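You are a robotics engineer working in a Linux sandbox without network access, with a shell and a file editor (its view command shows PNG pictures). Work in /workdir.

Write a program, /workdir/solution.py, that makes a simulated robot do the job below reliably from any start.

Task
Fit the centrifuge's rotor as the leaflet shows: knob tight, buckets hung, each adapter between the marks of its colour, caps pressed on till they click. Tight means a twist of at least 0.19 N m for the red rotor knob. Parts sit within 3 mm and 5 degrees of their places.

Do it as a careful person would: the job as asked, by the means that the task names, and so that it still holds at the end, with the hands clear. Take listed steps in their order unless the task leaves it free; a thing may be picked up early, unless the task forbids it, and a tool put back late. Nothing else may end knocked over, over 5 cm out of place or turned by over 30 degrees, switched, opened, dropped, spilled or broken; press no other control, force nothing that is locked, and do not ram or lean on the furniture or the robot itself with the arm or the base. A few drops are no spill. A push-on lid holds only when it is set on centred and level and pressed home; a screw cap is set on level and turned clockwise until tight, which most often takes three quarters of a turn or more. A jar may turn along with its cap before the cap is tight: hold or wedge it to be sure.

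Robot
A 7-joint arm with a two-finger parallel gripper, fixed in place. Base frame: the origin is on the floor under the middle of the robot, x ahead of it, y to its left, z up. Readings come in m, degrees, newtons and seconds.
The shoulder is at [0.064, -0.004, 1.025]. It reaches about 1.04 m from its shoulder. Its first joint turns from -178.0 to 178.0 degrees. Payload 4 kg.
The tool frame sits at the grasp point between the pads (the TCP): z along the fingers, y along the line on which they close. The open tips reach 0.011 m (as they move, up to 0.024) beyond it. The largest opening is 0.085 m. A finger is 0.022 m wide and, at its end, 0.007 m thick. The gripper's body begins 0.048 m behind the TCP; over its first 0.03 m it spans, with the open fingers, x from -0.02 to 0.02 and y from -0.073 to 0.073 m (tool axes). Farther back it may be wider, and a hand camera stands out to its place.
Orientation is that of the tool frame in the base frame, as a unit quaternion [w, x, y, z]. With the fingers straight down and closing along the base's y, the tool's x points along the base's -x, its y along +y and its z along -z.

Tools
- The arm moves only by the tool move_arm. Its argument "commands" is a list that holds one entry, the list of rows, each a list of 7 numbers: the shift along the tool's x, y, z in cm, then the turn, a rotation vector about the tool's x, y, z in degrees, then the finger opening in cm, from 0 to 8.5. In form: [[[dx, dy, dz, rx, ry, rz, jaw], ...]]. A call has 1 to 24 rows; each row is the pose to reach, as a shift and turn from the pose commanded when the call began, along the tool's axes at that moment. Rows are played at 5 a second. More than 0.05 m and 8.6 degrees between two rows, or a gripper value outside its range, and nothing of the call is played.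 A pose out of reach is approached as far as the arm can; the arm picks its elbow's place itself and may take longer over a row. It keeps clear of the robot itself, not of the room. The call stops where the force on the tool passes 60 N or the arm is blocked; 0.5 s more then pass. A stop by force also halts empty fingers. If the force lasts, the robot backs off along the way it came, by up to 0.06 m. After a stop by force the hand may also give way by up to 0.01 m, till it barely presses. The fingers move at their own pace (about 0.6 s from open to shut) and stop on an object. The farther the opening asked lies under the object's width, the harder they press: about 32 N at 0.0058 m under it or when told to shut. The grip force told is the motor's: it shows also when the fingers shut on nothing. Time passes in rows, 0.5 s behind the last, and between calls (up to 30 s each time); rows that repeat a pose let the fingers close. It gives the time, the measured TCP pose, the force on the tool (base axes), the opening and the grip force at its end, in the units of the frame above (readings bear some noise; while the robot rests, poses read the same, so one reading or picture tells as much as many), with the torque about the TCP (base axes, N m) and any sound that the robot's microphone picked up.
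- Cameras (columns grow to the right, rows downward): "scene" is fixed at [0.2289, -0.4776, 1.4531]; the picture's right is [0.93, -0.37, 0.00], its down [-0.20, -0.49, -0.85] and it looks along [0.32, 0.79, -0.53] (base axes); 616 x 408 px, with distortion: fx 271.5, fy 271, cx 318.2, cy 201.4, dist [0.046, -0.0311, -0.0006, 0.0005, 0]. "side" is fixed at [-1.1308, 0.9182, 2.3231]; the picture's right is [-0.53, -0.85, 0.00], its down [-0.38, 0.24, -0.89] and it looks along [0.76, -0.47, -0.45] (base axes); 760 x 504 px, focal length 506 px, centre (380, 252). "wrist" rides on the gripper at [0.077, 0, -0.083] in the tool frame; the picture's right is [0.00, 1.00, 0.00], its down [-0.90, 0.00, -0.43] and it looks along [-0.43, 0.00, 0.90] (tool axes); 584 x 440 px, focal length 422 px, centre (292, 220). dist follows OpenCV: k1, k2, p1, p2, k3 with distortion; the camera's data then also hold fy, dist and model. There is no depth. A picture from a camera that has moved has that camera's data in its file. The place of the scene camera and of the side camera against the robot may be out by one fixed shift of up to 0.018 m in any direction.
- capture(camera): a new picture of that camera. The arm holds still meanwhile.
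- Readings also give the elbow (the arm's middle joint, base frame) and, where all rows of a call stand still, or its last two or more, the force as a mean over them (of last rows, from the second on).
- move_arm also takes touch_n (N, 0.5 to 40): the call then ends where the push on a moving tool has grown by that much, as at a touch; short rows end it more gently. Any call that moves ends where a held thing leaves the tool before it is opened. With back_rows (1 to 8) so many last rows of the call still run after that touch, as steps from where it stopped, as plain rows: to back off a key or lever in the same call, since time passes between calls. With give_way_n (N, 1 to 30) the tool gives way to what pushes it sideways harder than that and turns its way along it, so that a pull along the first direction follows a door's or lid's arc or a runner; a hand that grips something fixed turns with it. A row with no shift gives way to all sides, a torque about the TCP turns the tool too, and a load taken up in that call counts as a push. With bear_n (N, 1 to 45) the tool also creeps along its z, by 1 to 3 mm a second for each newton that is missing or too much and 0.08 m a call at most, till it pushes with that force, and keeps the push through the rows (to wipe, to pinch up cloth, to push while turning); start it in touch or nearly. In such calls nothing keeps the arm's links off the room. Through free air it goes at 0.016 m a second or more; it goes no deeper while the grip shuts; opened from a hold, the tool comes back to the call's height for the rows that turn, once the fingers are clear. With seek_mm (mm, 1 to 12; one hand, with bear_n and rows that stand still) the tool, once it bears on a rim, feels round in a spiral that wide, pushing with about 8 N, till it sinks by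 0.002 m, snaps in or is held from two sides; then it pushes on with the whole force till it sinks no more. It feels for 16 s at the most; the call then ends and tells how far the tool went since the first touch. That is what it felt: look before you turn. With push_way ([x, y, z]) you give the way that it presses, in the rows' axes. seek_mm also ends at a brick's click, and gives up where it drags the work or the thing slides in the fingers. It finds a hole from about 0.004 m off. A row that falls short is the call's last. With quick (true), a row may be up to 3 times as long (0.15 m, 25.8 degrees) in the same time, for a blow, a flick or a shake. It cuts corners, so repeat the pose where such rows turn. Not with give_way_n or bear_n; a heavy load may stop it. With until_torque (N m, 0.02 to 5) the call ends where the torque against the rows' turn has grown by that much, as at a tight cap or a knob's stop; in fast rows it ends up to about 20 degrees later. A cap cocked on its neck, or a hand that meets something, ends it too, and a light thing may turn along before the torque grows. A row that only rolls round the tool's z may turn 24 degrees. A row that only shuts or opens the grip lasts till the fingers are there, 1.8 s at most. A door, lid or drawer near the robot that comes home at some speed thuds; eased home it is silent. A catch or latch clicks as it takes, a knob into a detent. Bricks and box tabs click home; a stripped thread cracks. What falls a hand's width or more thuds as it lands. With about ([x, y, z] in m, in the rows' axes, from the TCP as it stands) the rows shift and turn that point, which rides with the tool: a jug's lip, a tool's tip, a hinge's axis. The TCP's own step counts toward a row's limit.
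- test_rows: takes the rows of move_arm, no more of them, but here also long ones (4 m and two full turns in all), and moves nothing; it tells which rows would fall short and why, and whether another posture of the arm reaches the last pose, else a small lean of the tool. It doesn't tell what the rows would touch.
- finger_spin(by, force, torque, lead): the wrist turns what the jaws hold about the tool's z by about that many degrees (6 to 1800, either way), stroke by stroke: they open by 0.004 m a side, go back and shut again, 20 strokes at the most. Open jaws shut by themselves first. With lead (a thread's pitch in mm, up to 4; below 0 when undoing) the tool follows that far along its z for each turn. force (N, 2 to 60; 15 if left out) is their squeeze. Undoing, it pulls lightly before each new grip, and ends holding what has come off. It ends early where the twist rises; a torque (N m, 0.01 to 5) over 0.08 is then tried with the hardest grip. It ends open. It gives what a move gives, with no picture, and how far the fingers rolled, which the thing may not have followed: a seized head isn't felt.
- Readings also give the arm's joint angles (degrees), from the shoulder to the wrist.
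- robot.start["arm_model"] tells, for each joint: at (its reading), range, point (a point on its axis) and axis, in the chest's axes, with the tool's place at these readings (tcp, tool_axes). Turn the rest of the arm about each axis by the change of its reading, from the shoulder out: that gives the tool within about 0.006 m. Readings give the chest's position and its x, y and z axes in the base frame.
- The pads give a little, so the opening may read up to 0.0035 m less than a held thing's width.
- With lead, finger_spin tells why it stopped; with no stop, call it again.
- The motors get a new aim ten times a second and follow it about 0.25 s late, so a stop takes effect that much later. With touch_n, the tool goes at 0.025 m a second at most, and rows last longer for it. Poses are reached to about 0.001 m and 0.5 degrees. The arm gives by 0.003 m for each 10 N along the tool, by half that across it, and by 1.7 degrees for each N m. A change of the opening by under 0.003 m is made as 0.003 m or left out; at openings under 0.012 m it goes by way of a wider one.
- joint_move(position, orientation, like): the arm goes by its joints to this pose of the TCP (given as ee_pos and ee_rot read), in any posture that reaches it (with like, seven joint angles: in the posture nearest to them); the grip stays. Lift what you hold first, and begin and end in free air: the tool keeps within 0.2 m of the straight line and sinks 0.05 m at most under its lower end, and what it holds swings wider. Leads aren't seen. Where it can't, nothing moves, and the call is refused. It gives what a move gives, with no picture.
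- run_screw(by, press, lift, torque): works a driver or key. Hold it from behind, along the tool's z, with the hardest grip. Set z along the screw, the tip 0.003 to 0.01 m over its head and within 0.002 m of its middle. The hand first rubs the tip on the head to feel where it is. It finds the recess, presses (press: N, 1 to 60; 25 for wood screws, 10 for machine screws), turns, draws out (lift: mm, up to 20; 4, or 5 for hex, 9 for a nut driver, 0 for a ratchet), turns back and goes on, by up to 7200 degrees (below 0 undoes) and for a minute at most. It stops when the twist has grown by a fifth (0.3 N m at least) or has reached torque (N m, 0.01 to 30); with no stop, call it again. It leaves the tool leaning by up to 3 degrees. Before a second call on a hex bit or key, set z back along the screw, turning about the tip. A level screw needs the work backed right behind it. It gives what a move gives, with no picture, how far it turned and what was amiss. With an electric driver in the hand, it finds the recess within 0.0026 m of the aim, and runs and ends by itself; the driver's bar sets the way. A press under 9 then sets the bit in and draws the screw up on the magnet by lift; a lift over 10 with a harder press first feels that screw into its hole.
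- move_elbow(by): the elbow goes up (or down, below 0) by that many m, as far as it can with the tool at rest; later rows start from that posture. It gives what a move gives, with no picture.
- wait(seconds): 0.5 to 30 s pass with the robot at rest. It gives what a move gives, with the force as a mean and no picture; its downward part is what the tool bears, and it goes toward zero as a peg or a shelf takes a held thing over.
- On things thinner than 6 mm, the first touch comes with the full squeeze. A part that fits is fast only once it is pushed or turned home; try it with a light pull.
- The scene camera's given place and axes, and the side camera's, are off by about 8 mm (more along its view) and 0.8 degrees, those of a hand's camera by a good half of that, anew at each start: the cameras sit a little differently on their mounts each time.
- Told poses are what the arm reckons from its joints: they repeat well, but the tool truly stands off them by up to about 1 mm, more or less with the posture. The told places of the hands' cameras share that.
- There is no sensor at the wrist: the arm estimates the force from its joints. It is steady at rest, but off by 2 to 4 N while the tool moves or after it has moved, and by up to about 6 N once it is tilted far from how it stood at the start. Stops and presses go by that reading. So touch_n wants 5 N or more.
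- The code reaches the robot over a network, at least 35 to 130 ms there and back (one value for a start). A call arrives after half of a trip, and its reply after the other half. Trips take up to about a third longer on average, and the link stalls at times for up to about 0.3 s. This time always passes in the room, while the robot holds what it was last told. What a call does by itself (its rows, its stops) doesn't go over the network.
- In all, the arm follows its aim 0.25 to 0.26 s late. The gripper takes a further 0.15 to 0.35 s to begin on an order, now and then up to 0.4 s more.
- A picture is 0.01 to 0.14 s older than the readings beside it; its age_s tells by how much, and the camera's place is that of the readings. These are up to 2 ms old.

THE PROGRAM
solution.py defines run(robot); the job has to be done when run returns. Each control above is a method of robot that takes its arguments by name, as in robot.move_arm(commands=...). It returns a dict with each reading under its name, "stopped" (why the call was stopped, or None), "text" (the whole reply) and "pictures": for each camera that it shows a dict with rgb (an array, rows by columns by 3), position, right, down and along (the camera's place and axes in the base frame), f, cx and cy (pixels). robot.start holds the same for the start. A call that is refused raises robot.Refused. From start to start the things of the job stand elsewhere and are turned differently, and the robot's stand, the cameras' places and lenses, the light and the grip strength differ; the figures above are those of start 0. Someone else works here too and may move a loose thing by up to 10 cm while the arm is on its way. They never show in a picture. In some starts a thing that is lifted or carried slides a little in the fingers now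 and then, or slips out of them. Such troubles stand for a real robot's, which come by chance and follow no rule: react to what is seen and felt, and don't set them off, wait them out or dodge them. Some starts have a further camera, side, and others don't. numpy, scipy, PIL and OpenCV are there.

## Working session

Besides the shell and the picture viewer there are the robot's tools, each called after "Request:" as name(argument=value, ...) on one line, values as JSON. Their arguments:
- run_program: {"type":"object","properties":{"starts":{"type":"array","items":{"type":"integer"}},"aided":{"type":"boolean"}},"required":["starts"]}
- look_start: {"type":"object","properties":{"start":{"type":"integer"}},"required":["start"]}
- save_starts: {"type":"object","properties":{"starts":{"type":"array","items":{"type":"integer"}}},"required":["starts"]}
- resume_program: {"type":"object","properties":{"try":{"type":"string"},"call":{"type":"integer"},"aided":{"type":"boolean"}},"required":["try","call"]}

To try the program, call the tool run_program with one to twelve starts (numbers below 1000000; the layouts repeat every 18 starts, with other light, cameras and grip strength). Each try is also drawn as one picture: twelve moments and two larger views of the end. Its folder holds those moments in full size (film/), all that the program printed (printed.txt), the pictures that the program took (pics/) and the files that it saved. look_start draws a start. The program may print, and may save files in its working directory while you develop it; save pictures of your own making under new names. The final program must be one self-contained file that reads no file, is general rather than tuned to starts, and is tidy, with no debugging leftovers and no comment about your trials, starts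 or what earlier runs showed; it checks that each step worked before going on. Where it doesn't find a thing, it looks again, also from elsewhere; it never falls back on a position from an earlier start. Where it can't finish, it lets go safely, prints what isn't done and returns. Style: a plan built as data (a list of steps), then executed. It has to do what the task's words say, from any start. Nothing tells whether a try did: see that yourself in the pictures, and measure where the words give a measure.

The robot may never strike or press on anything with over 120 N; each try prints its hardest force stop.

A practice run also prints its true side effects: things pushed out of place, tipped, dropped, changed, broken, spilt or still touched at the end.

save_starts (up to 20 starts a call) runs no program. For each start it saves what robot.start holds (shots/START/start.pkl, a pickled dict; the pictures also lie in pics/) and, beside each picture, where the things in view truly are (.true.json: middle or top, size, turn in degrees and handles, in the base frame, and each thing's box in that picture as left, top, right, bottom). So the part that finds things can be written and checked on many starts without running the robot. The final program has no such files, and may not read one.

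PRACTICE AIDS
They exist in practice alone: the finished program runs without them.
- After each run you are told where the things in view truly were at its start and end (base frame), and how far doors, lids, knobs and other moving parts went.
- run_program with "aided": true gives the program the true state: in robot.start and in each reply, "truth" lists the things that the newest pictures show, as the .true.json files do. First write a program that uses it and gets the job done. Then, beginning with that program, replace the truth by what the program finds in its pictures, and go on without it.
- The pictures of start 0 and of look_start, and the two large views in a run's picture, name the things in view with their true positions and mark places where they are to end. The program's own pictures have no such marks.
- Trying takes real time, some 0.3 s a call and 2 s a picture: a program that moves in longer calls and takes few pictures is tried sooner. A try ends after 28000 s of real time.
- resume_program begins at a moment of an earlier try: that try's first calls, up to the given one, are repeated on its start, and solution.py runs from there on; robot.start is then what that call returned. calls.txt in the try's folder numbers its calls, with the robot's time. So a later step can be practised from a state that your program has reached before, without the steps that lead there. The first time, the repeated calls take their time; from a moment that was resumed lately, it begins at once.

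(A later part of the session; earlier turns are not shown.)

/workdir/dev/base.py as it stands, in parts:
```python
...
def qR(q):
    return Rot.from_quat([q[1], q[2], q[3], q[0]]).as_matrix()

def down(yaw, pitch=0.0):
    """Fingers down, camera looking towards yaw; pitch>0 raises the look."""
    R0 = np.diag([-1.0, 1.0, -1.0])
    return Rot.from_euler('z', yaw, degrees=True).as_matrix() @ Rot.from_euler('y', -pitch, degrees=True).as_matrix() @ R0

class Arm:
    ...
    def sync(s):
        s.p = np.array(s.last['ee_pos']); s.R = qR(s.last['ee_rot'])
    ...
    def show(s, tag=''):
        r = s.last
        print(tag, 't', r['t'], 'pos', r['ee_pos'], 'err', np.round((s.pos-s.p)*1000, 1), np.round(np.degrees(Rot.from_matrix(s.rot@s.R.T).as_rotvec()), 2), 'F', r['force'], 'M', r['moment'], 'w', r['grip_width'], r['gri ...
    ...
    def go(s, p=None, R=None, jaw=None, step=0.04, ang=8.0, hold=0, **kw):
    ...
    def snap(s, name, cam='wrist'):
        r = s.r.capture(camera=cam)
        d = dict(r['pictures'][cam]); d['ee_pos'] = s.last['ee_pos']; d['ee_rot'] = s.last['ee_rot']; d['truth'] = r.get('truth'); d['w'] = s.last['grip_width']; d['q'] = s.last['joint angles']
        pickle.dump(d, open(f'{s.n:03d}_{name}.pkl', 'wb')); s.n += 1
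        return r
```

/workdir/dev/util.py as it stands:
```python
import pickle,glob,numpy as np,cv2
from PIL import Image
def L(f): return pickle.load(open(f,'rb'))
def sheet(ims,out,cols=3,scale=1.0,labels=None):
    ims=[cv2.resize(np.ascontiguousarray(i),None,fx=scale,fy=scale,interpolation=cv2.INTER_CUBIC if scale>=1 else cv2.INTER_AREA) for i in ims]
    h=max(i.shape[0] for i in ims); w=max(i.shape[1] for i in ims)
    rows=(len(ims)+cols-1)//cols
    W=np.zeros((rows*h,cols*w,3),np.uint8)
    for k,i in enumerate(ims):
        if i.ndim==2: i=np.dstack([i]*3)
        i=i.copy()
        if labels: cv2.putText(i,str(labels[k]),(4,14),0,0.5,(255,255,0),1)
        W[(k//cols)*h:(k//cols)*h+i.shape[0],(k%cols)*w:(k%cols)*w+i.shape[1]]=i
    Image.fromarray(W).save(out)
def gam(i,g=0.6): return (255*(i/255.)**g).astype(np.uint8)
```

View /workdir/v/a.png

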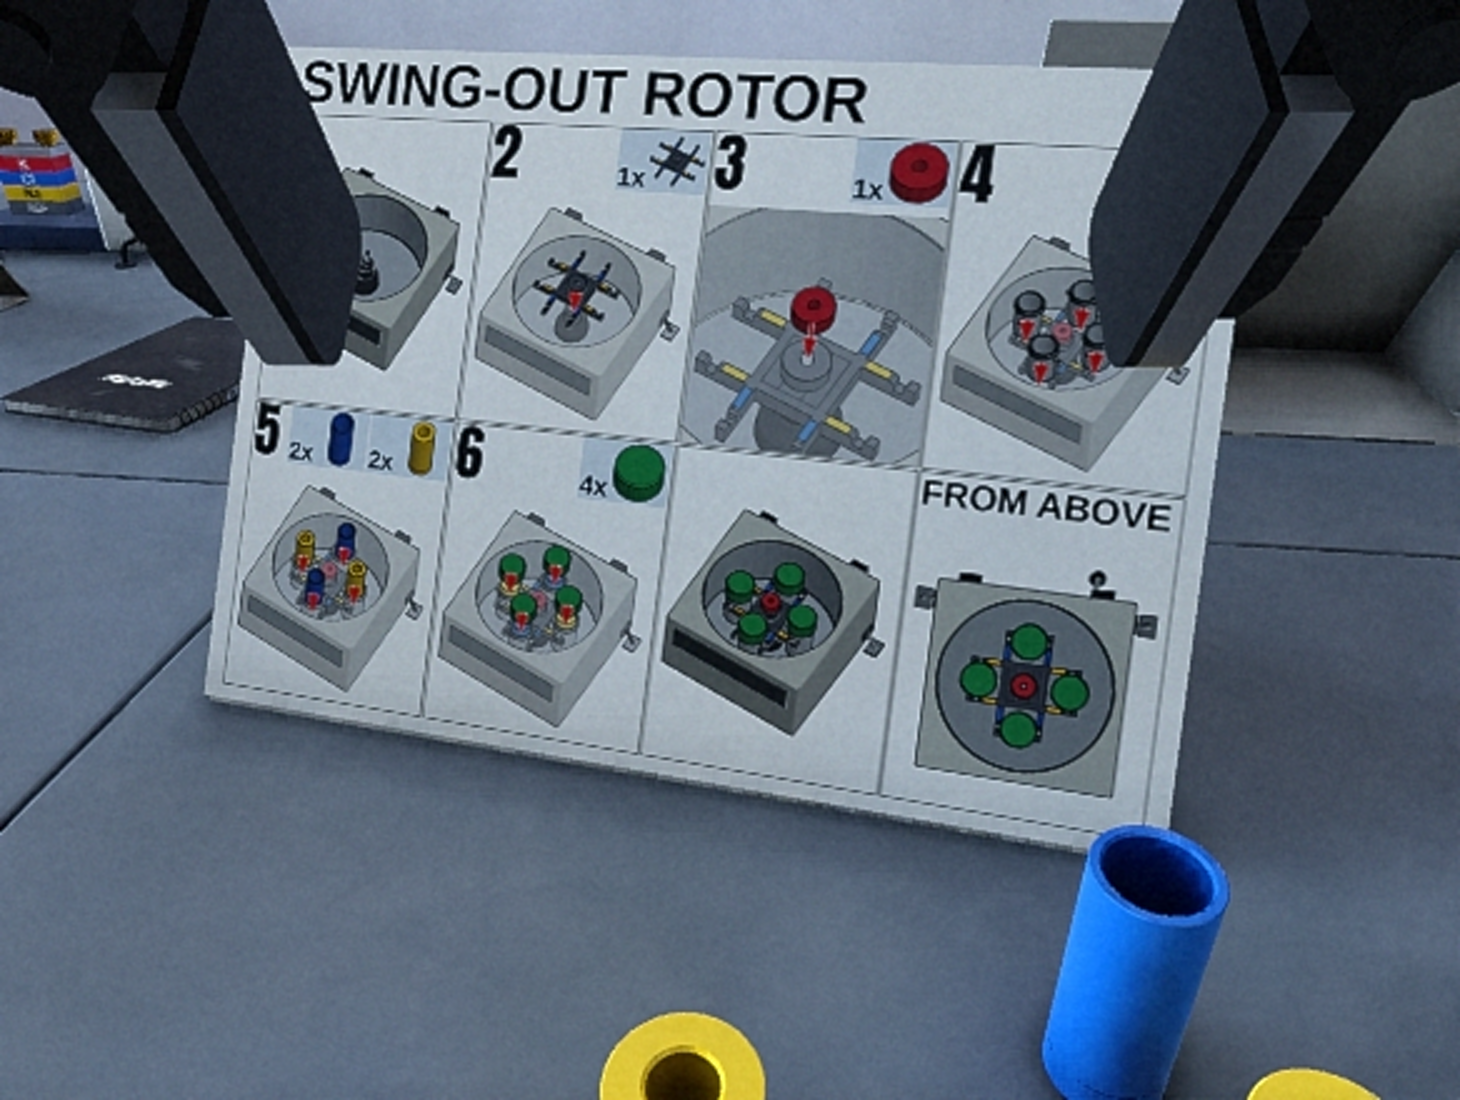

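View /workdir/v/b.png

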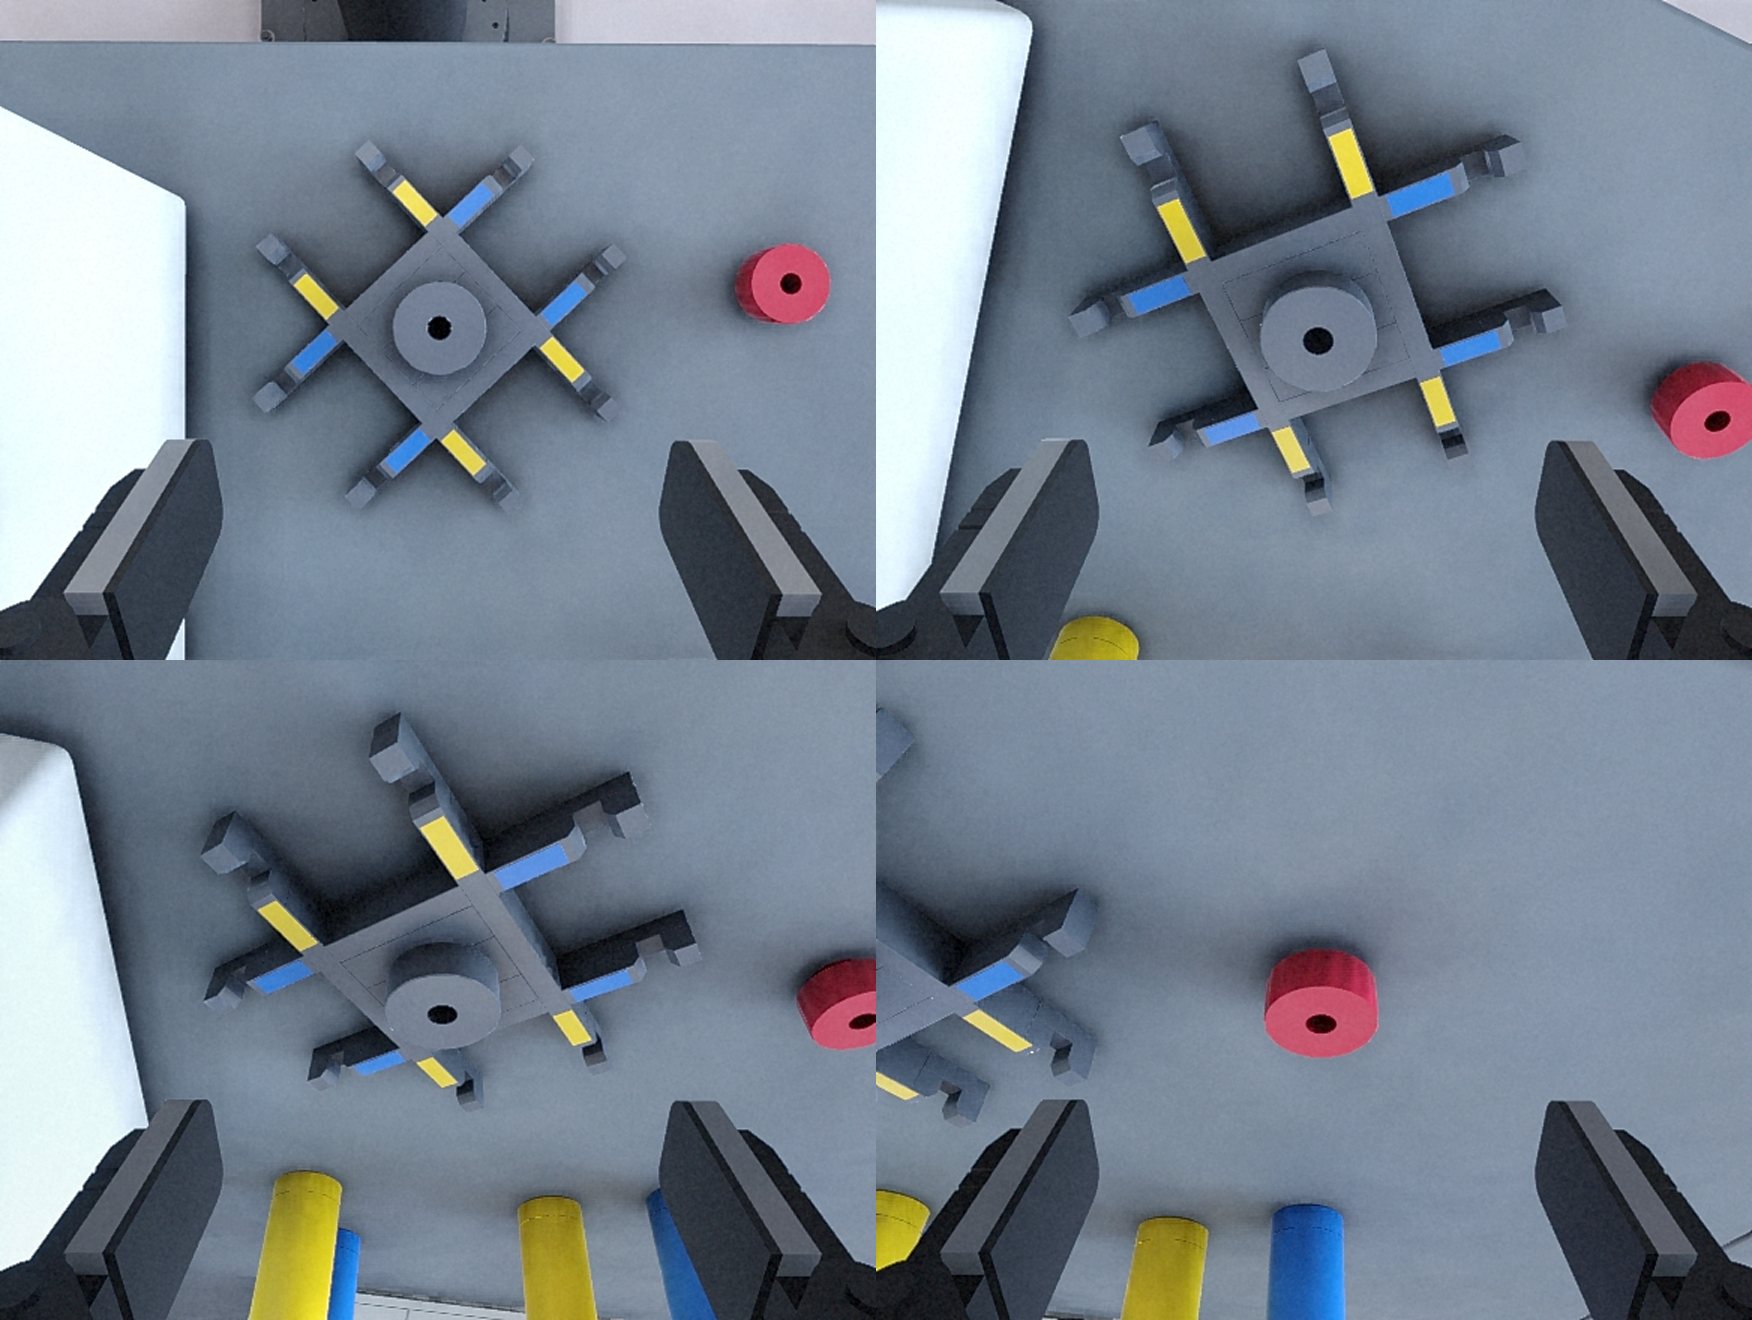

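View /workdir/v/c.png

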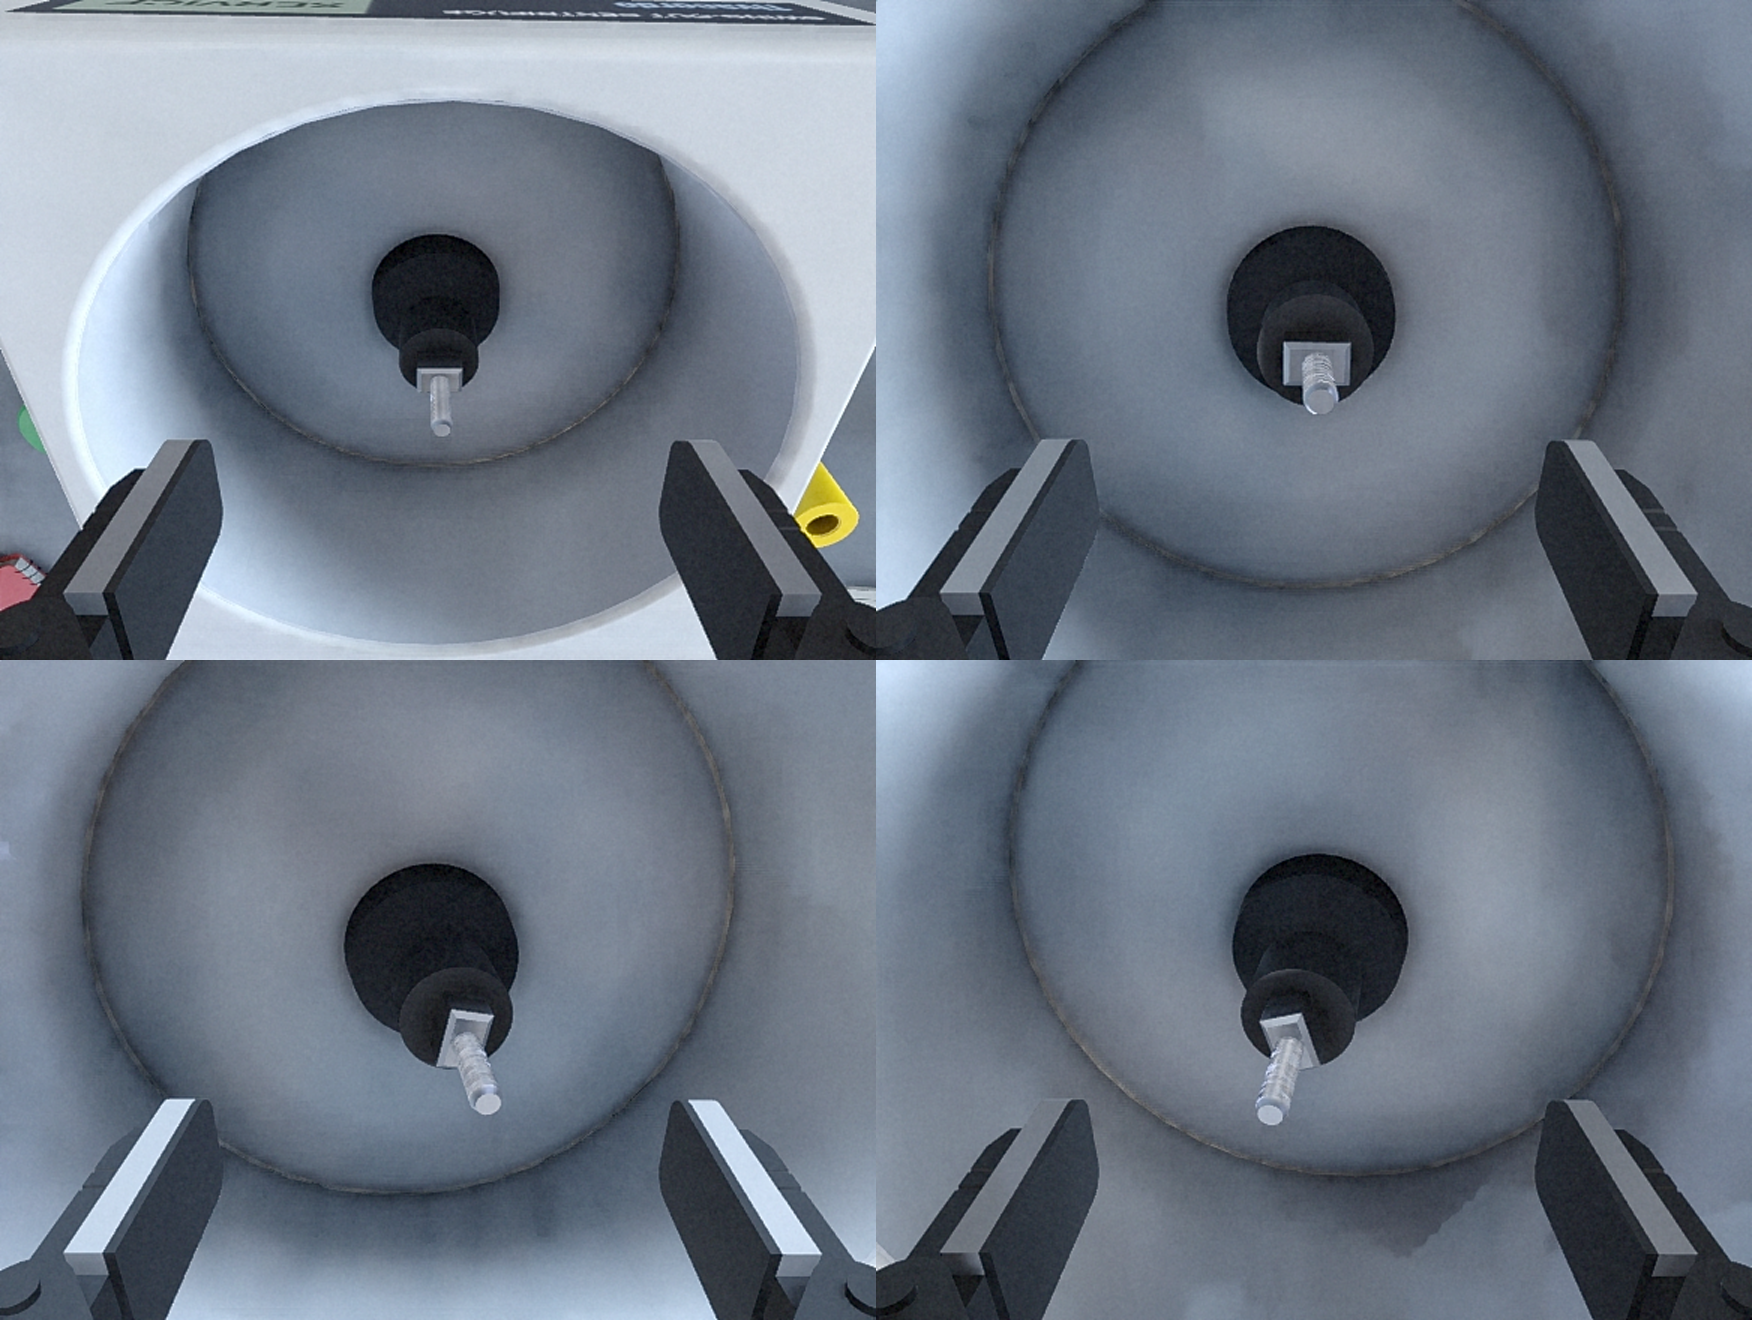

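```bash
cd /workdir/dev && python3 -c "
from util import *
fs=sorted(glob.glob('../runs/002_start0/*.pkl'))
D=[L(f) for f in fs]
sheet([gam(D[i]['rgb'],.7) for i in (15,16,17,8)],'../v/b.png',2,1.5)
sheet([D[i]['rgb'] for i in (0,1,9,18)],'../v/c.png',2,1.5)
print(D[10]['truth'])
"
```

```text
[{'name': 'rotor', 'centre': [0.313, 0.303, 0.755], 'size': [0.15, 0.15, 0.03], 'yaw': 81.0, 'tilt': 0, 'foot_top_z': [0.74, 0.77]}, {'name': 'rotor bucket', 'centre': [0.55, -0.043, 0.778], 'size': [0.05, 0.062, 0.076], 'yaw': -59.0, 'tilt': 0, 'foot_top_z': [0.74, 0.816]}, {'name': 'yellow tube adapter', 'centre': [0.486, 0.4, 0.783], 'size': [0.037, 0.037, 0.086], 'yaw': 22.0, 'tilt': 0, 'foot_top_z': [0.74, 0.826]}, {'name': 'rotor bucket', 'centre': [0.584, -0.119, 0.778], 'size': [0.05, 0.062, 0.076], 'yaw': -47.0, 'tilt': 0, 'foot_top_z': [0.74, 0.816]}, {'name': 'blue tube adapter', 'centre': [0.531, 0.463, 0.783], 'size': [0.037, 0.037, 0.086], 'yaw': -49.0, 'tilt': 0, 'foot_top_z': [0.74, 0.826]}, {'name': 'rotor bucket', 'centre': [0.609, 0.023, 0.778], 'size': [0.05, 0.062, 0.076], 'yaw': -42.0, 'tilt': 0, 'foot_top_z': [0.74, 0.816]}, {'name': 'yellow tube adapter', 'centre': [0.397, 0.509, 0.783], 'size': [0.037, 0.037, 0.086], 'yaw': -61.0, 'tilt': 0, 'foot_top_z': [0.74, 0.826]}, {'name': 'rotor bucket', 'centre': [0.672, -0.065, 0.778], 'size': [0.05, 0.062, 0.076], 'yaw': -42.0, 'tilt': 0, 'foot_top_z': [0.74, 0.816]}, {'name': 'blue tube adapter', 'centre': [0.331, 0.541, 0.783], 'size': [0.037, 0.037, 0.086], 'yaw': -64.0, 'tilt': 0, 'foot_top_z': [0.74, 0.826]}, {'name': 'red rotor knob', 'centre': [0.212, 0.402, 0.75], 'size': [0.032, 0.032, 0.02], 'yaw': -38.0, 'tilt': 0, 'foot_top_z': [0.74, 0.76]}, {'name': 'green bucket cap', 'centre': [0.736, 0.054, 0.753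], 'size': [0.051, 0.051, 0.026], 'yaw': -47.0, 'tilt': 0, 'foot_top_z': [0.74, 0.766]}, {'name': 'green bucket cap', 'centre': [0.832, 0.0, 0.753], 'size': [0.051, 0.051, 0.026], 'yaw': 119.0, 'tilt': 0, 'foot_top_z': [0.74, 0.766]}, {'name': 'green bucket cap', 'centre': [0.684, -0.23, 0.753], 'size': [0.051, 0.051, 0.026], 'yaw': 175.0, 'tilt': 0, 'foot_top_z': [0.74, 0.766]}, {'name': 'green bucket cap', 'centre': [0.72, -0.131, 0.753], 'size': [0.051, 0.051, 0.026], 'yaw': -109.0, 'tilt': 0, 'foot_top_z': [0.74, 0.766]}, {'name': 'swing-out centrifuge lid', 'centre': [0.672, 0.279, 1.038], 'handles': [[0.726, 0.321, 1.185]], 'moves': 'turns', 'axis': [-0.62, 0.79, 0.0], 'pivot': [0.632, 0.248, 0.909], 'now': 115.0, 'shut_open': [0.0, 115.0]}]
```

View /workdir/v/b.png

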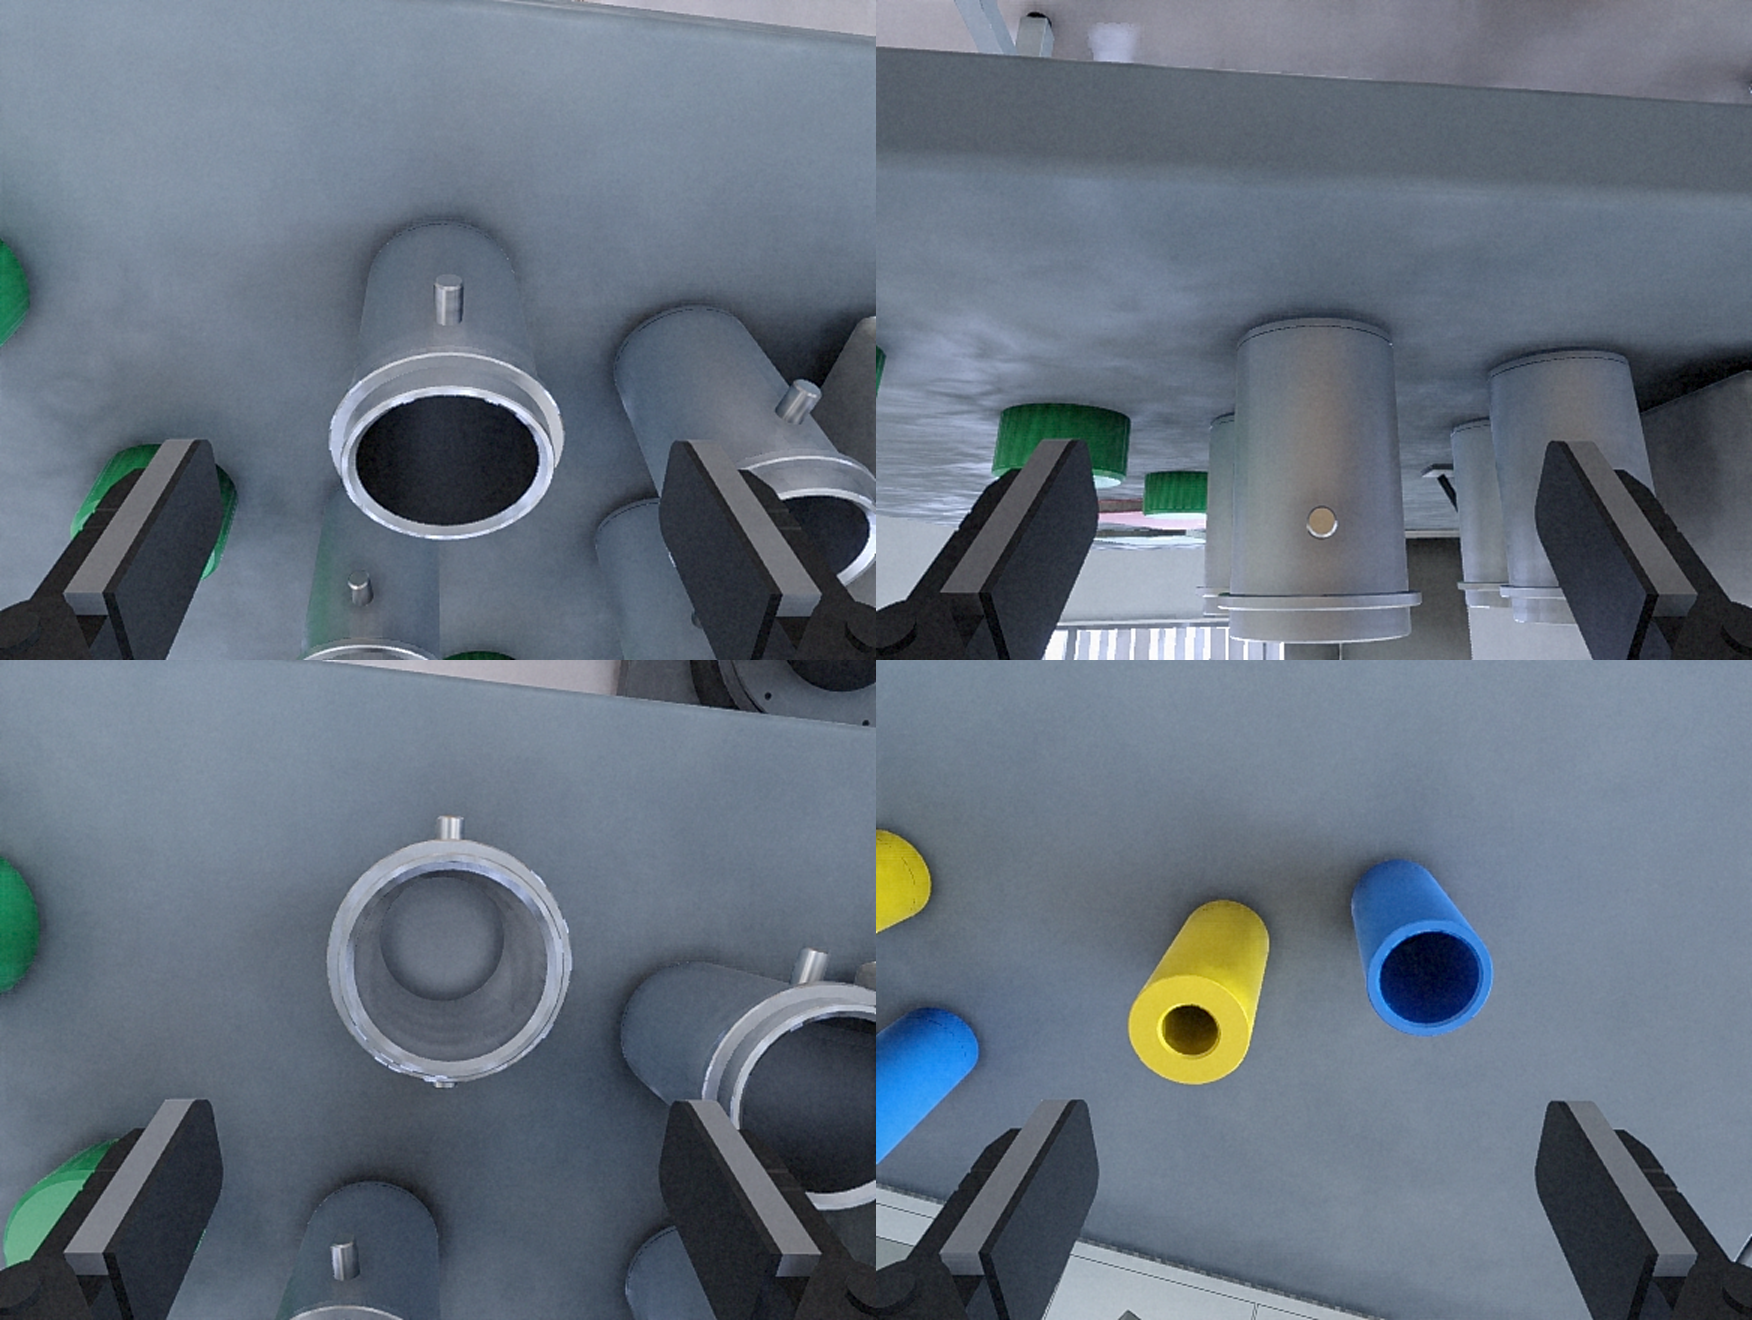

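View /workdir/v/c.png

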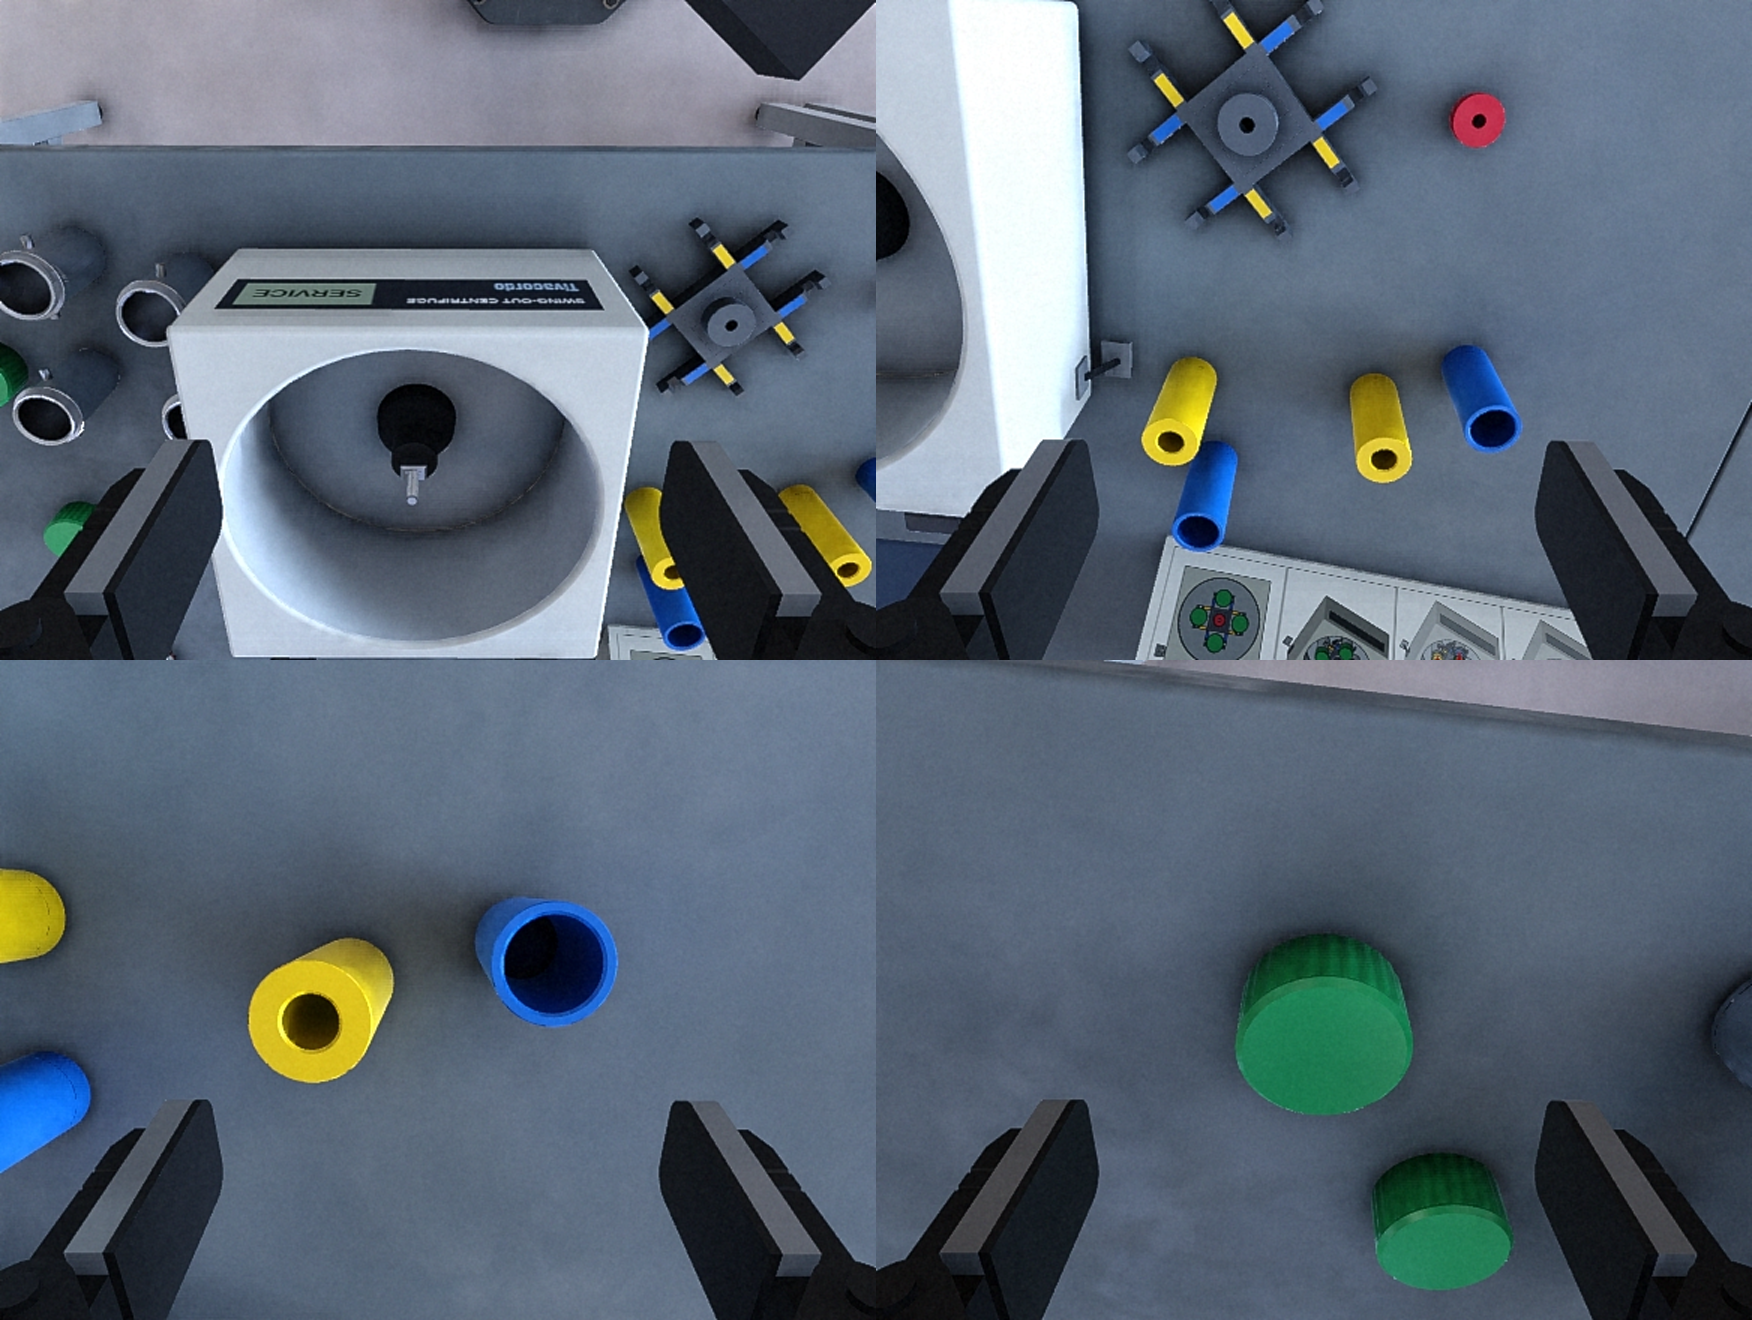

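```bash
cd /workdir && cat >> dev/base.py <<'EOF'

class Kin:
    def __init__(s, start):
        m = start['arm_model']
        C = np.array(start['chest axes']).T; o = np.array(start['chest position'])
        s.at = np.radians(m['at']); s.lim = np.radians(m['range'])
        s.pt = np.array(m['point'])@C.T+o; s.ax = np.array(m['axis'])@C.T
        s.ax /= np.linalg.norm(s.ax, axis=1)[:, None]
        s.tcp = C@m['tcp']+o; s.R0 = C@np.array(m['tool_axes']).T
    def fk(s, q):
        R = np.eye(3); t = np.zeros(3); P = []; A = []
        T = Rot.from_rotvec(s.ax*(q-s.at)[:, None]).as_matrix()
        for i in range(7):
            P.append(R@s.pt[i]+t); A.append(R@s.ax[i])
            t = t+R@(s.pt[i]-T[i]@s.pt[i]); R = R@T[i]
        return R@s.tcp+t, R@s.R0, np.array(P), np.array(A)
    def ik(s, p, R):
        w = p-R[:, 2]*0.31-s.pt[0]
        az = np.arctan2(w[1], w[0]); yaw = np.arctan2(-R[0, 1], R[1, 1])
        q = np.array([az, 0.6, 0, 1.4, 0, 1.14, (yaw-az) % (2*np.pi)-np.pi])
        free = [0, 1, 3, 4, 5, 6]
        for it in range(40):
            pp, RR, P, A = s.fk(q)
            e = np.r_[p-pp, 0.3*Rot.from_matrix(R@RR.T).as_rotvec()]
            if np.linalg.norm(e) < 1e-4:
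                q[6] = (q[6]+np.pi) % (2*np.pi)-np.pi
                return np.degrees(q)
            J = np.r_[np.cross(A, pp-P).T, 0.3*A.T][:, free]
            d = np.linalg.solve(J.T@J+1e-5*np.eye(6), J.T@e)
            q[free] += d*min(1, 0.4/np.abs(d).max())
        return None

def jmove(a, k, p, R):
    p = np.array(p, float)
    q = k.ik(p, R)
    x, y, z, w = Rot.from_matrix(R).as_quat()
    a.last = a.r.joint_move(position=[float(v) for v in p], orientation=[float(v) for v in (w, x, y, z)], like=[float(v) for v in q])
    a.p, a.R = p, R
    a.show('J'); print('    ', np.round(q, 1), a.last['joint angles'])
    if a.last['stopped'] or np.linalg.norm(a.pos-p) > 0.003: a.sync()
    return a.last
EOF
cat > dev/e2.py <<'EOF'
def run(robot):
    a = Arm(robot); k = Kin(robot.start)
    sh = np.array([0.06, 0, 0])
    lid = None
    for i, az in enumerate((-5, 35, 75)):
        u = np.array([np.cos(np.radians(az)), np.sin(np.radians(az)), 0])
        r = jmove(a, k, sh+u*0.45+[0, 0, 1.2], down(az+180, -30))
        if i == 0: print(r['text'])
        r = a.snap('survey')
        for t in r['truth']:
            if 'lid' in t['name']: lid = t
    ax = np.array(lid['axis']); f = np.array([ax[1], -ax[0], 0]); f /= np.linalg.norm(f)
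    c = np.array(lid['pivot'])-0.145*f; fy = np.degrees(np.arctan2(f[1], f[0])); l = np.array([-f[1], f[0], 0])
    c[2] = 0
    for y, z, pt, off in [(90, 1.05, 0, 0), (180, 1.05, 0, 0), (270, 1.05, 0, 0), (180, 1.03, -25, 0), (270, 0.93, 0, 0), (180, 0.93, 0, 0), (90, 0.93, 0, 0), (20, 0.93, 0, 0), (90, 1.0, -20, 0)]:
        jmove(a, k, c+[0, 0, z], down(fy+y, pt)); r = a.snap('spin')
    ro = [t for t in r['truth'] if t['name'] == 'rotor'][0]['centre']
    ro = np.array([ro[0], ro[1], 0])
    for y, z, pt in [(90, 1.0, 0), (180, 1.0, -25), (270, 1.0, 0), (270, 0.9, 0), (180, 0.9, 0), (90, 0.9, 0)]:
        jmove(a, k, ro+[0, 0, z], down(fy+y, pt)); r = a.snap('rotor')
    a.go(a.p+[0, 0, 0.12]); a.show('go')
    for s in (0.3, -0.25):
        for y, pt, o in [(180, -25, 0.0), (270, 0, 0), (90, 0, 0)]:
            jmove(a, k, c+l*s+f*o+[0, 0, 1.05], down(fy+y, pt)); r = a.snap('side')
        jmove(a, k, c-0.1*f+[0, 0, 1.08], down(fy+90))
EOF
cat dev/base.py dev/e2.py > solution.py; cd dev; python3 -c "
from base import *
for i in (0,7):
    s=pickle.load(open(f'../shots/{i}/start.pkl','rb')); k=Kin(s)
    print(k.ik(np.array(s['ee_pos']),qR(s['ee_rot'])),s['joint angles'])
    for az in (-5,35,75):
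        u = np.array([np.cos(np.radians(az)), np.sin(np.radians(az)), 0])
        print(k.ik(np.array([.06,0,1.2])+u*.45,down(az+180,-30)))
    print(np.round(k.fk(np.zeros(7))[2],4),k.fk(np.zeros(7))[0])
"
```

```text
[-7.14908295e+00  1.24507110e+01  0.00000000e+00  8.79255378e+01
 -1.90638981e-03  7.96133179e+01 -1.72840231e+02] [47.6, 33.9, 93.3, 89.6, -33.8, 92.2, -135.1]
[-5.23723717 -2.48988181  0.         88.29808592 -0.13733377 64.18166428
  0.27415954]
[34.77519495 -2.48639805  0.         88.29479921 -0.13042919 64.18143854
  0.26038661]
[74.7815506  -2.47814314  0.         88.28702194 -0.12690025 64.18094683
  0.25334639]
[[ 6.0100e-02 -0.0000e+00  8.9640e-01]
 [ 6.0100e-02 -5.4000e-03  1.0248e+00]
 [ 6.0100e-02 -1.1800e-02  1.2352e+00]
 [ 6.0100e-02 -5.4000e-03  1.4455e+00]
 [ 6.0100e-02  1.0000e-03  1.6539e+00]
 [ 6.0100e-02  1.1000e-03  1.7599e+00]
 [ 6.0200e-02  1.3000e-03  1.9274e+00]] [6.02525799e-02 1.27114421e-03 2.06936345e+00]
[4.45319324e+01 1.39795879e+01 0.00000000e+00 8.00344636e+01
 6.22505319e-04 8.59795052e+01 1.35360106e+02] [44.7, 14.0, 0.2, 80.0, 0.0, 86.0, 135.4]
[-5.26793978 -2.45513051  0.         88.29760622 -0.15162192 64.15150344
  0.30535171]
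[34.70936167 -2.4678345   0.         88.30959133 -0.16423173 64.15228456
  0.33050374]
[74.70355523 -2.48774905  0.         88.32835427 -0.16745676 64.15345283
  0.33693439]
[[ 5.9800e-02  1.0000e-04  8.9650e-01]
 [ 5.9800e-02 -5.3000e-03  1.0249e+00]
 [ 5.9800e-02 -1.1700e-02  1.2352e+00]
 [ 5.9800e-02 -5.3000e-03  1.4457e+00]
 [ 5.9800e-02  1.1000e-03  1.6541e+00]
 [ 5.9900e-02  1.2000e-03  1.7600e+00]
 [ 5.9900e-02  1.4000e-03  1.9275e+00]] [5.99590130e-02 1.37439048e-03 2.06951286e+00]
```

Request:
run_program(starts=[0], aided=true)

```text
start 0: the program ran to its end; ended at 130 s after 51 calls; force stops 0; side effects: none; picture: runs/003_start0/film.png
truly, at the start (base frame, m): rotor middle [0.313, 0.303, 0.755], turned 81.0 degrees; rotor bucket middle [0.55, -0.043, 0.778], turned -59.0 degrees; yellow tube adapter middle [0.486, 0.4, 0.783], turned 22.0 degrees; rotor bucket middle [0.584, -0.119, 0.778], turned -47.0 degrees; blue tube adapter middle [0.531, 0.463, 0.783], turned -49.0 degrees; rotor bucket middle [0.609, 0.023, 0.778], turned -42.0 degrees; yellow tube adapter middle [0.397, 0.509, 0.783], turned -61.0 degrees; rotor bucket middle [0.672, -0.065, 0.778], turned -42.0 degrees; blue tube adapter middle [0.331, 0.541, 0.783], turned -64.0 degrees; red rotor knob middle [0.212, 0.402, 0.75], turned -38.0 degrees; green bucket cap middle [0.736, 0.054, 0.753], turned -47.0 degrees; green bucket cap middle [0.832, 0.0, 0.753], turned 119.0 degrees; green bucket cap middle [0.684, -0.23, 0.753], turned 175.0 degrees; green bucket cap middle [0.72, -0.131, 0.753], turned -109.0 degrees; swing-out centrifuge lid middle [0.672, 0.279, 1.038], turned to 115.0 degrees (shut 0.0, open 115.0)
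truly, at the end (base frame, m): rotor middle [0.313, 0.303, 0.755], turned 81.0 degrees; rotor bucket middle [0.55, -0.043, 0.778], turned -59.0 degrees; yellow tube adapter middle [0.486, 0.4, 0.783], turned 22.0 degrees; rotor bucket middle [0.584, -0.119, 0.778], turned -47.0 degrees; blue tube adapter middle [0.531, 0.463, 0.783], turned -49.0 degrees; rotor bucket middle [0.609, 0.023, 0.778], turned -42.0 degrees; yellow tube adapter middle [0.397, 0.509, 0.783], turned -61.0 degrees; rotor bucket middle [0.672, -0.065, 0.778], turned -42.0 degrees; blue tube adapter middle [0.331, 0.541, 0.783], turned -64.0 degrees; red rotor knob middle [0.212, 0.402, 0.75], turned -38.0 degrees; green bucket cap middle [0.736, 0.054, 0.753], turned -47.0 degrees; green bucket cap middle [0.832, 0.0, 0.753], turned 119.0 degrees; green bucket cap middle [0.684, -0.23, 0.753], turned 175.0 degrees; green bucket cap middle [0.72, -0.131, 0.753], turned -109.0 degrees; swing-out centrifuge lid middle [0.672, 0.279, 1.038], turned to 115.0 degrees (shut 0.0, open 115.0)
truly, parts that move: swing-out centrifuge lid turns from 0 (shut) to 115 (open) degrees: 115 at the start, 115 to 115 on the way, 115 at the end
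8999] err [-0.1 -0.4 -0.1] [-0.04  0.11  0.16] F [-0.1, -1.3, 0.2] M [0.17, -0.01, -0.02] w 0.0853 0.1 stop None 
     [ 50.   21.9   0.  108.9  -0.   49.1 -11.8] [51.5, 21.9, 2.3, 109.0, -1.3, 49.2, -10.3]
J t 81.2 pos [0.3129, 0.3026, 0.8997] err [-0.1 -0.4 -0.3] [ 0.1  -0.05  0.08] F [0.8, -0.2, -0.4] M [0.15, 0.09, -0.08] w 0.0853 0.1 stop None 
     [  50.    21.9    0.   109.    -0.    49.1 -101.8] [50.5, 21.8, 0.8, 109.2, -0.5, 48.9, -101.2]
go t 82.6 pos [0.3133, 0.3034, 1.0205] err [0.3 0.4 0.5] [ 0.31 -0.15  0.08] F [-1.0, -0.2, 0.9] M [0.17, -0.2, -0.06] w 0.0853 0.0 stop None 
J t 87.0 pos [0.3326, 0.3945, 1.0504] err [-0.1  0.   0.4] [-0.09  0.28  0.14] F [-1.1, -1.3, -0.5] M [0.37, -0.25, 0.08] w 0.0853 0.0 stop None 
     [ 61.4   8.5   0.  102.   13.2  47.  -30.3] [60.0, 8.7, -1.4, 101.7, 13.1, 47.4, -30.1]
J t 93.0 pos [0.3327, 0.3947, 1.0505] err [-0.   0.2  0.5] [ 0.11 -0.31 -0.08] F [-0.7, 0.2, 0.6] M [-0.02, -0.18, 0.01] w 0.0853 0.1 stop None 
     [55.2 23.7  0.  75.5 -0.  80.8 72.9] [56.1, 23.5, 1.3, 75.8, -0.4, 80.5, 73.1]
J t 102.9 pos [0.3328, 0.3942, 1.0504] err [ 0.1 -0.3  0.4] [ 0.05 -0.15 -0.08] F [-0.5, -0.3, 1.6] M [0.0, -0.1, -0.02] w 0.0853 0.0 stop None 
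     [  55.2   23.7    0.    75.5   -0.    80.7 -107.1] [55.4, 23.5, 0.4, 75.8, -0.1, 80.5, -107.0]
J t 105.9 pos [0.4385, 0.0965, 1.0804] err [-0.8 -0.2  0.4] [ 0.    0.   -0.08] F [-0.6, -0.8, 0.3] M [0.16, -0.01, -0.08] w 0.0853 0.0 stop None 
     [ 14.1  11.1   0.   87.8  -0.   81.2 -66. ] [15.4, 10.9, 1.7, 87.9, -0.3, 81.2, -65.6]
J t 112.8 pos [0.6724, -0.0384, 1.05] err [ 0.1 -0.2  0. ] [-0.12 -0.09 -0.25] F [-0.8, -0.5, -0.6] M [0.17, -0.22, 0.04] w 0.0853 0.1 stop None 
     [-13.3  30.5   0.   69.8 -21.4  65.   58. ] [-14.1, 30.4, -1.7, 70.1, -20.2, 64.4, 57.1]
J t 117.4 pos [0.6723, -0.0381, 1.0497] err [ 0.   0.1 -0.3] [-0.05 -0.1  -0.08] F [-1.2, -0.3, 0.2] M [0.08, -0.14, 0.02] w 0.0853 0.1 stop None 
     [ -3.7  45.8   0.   36.6  -0.   97.6 131.8] [-4.4, 45.7, -2.3, 37.0, 1.7, 97.1, 131.1]
J t 127.3 pos [0.6724, -0.0383, 1.05] err [ 0.1 -0.1  0. ] [ 0.21 -0.1   0.18] F [0.3, -0.8, 0.3] M [0.16, 0.11, -0.15] w 0.0853 0.1 stop None 
     [ -3.7  45.8   0.   36.6  -0.   97.6 -48.2] [-3.3, 45.7, 1.7, 36.7, -1.4, 97.5, -47.4]
J t 130.4 pos [0.439, 0.0966, 1.0798] err [-0.3 -0.1 -0.2] [ 0.16 -0.2   0.28] F [-1.1, -1.5, 1.4] M [0.29, -0.3, -0.09] w 0.0853 0.0 stop None 
     [ 14.1  11.1   0.   87.8  -0.   81.2 -66. ] [12.9, 10.9, -1.4, 88.0, 0.2, 80.9, -65.9]
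```

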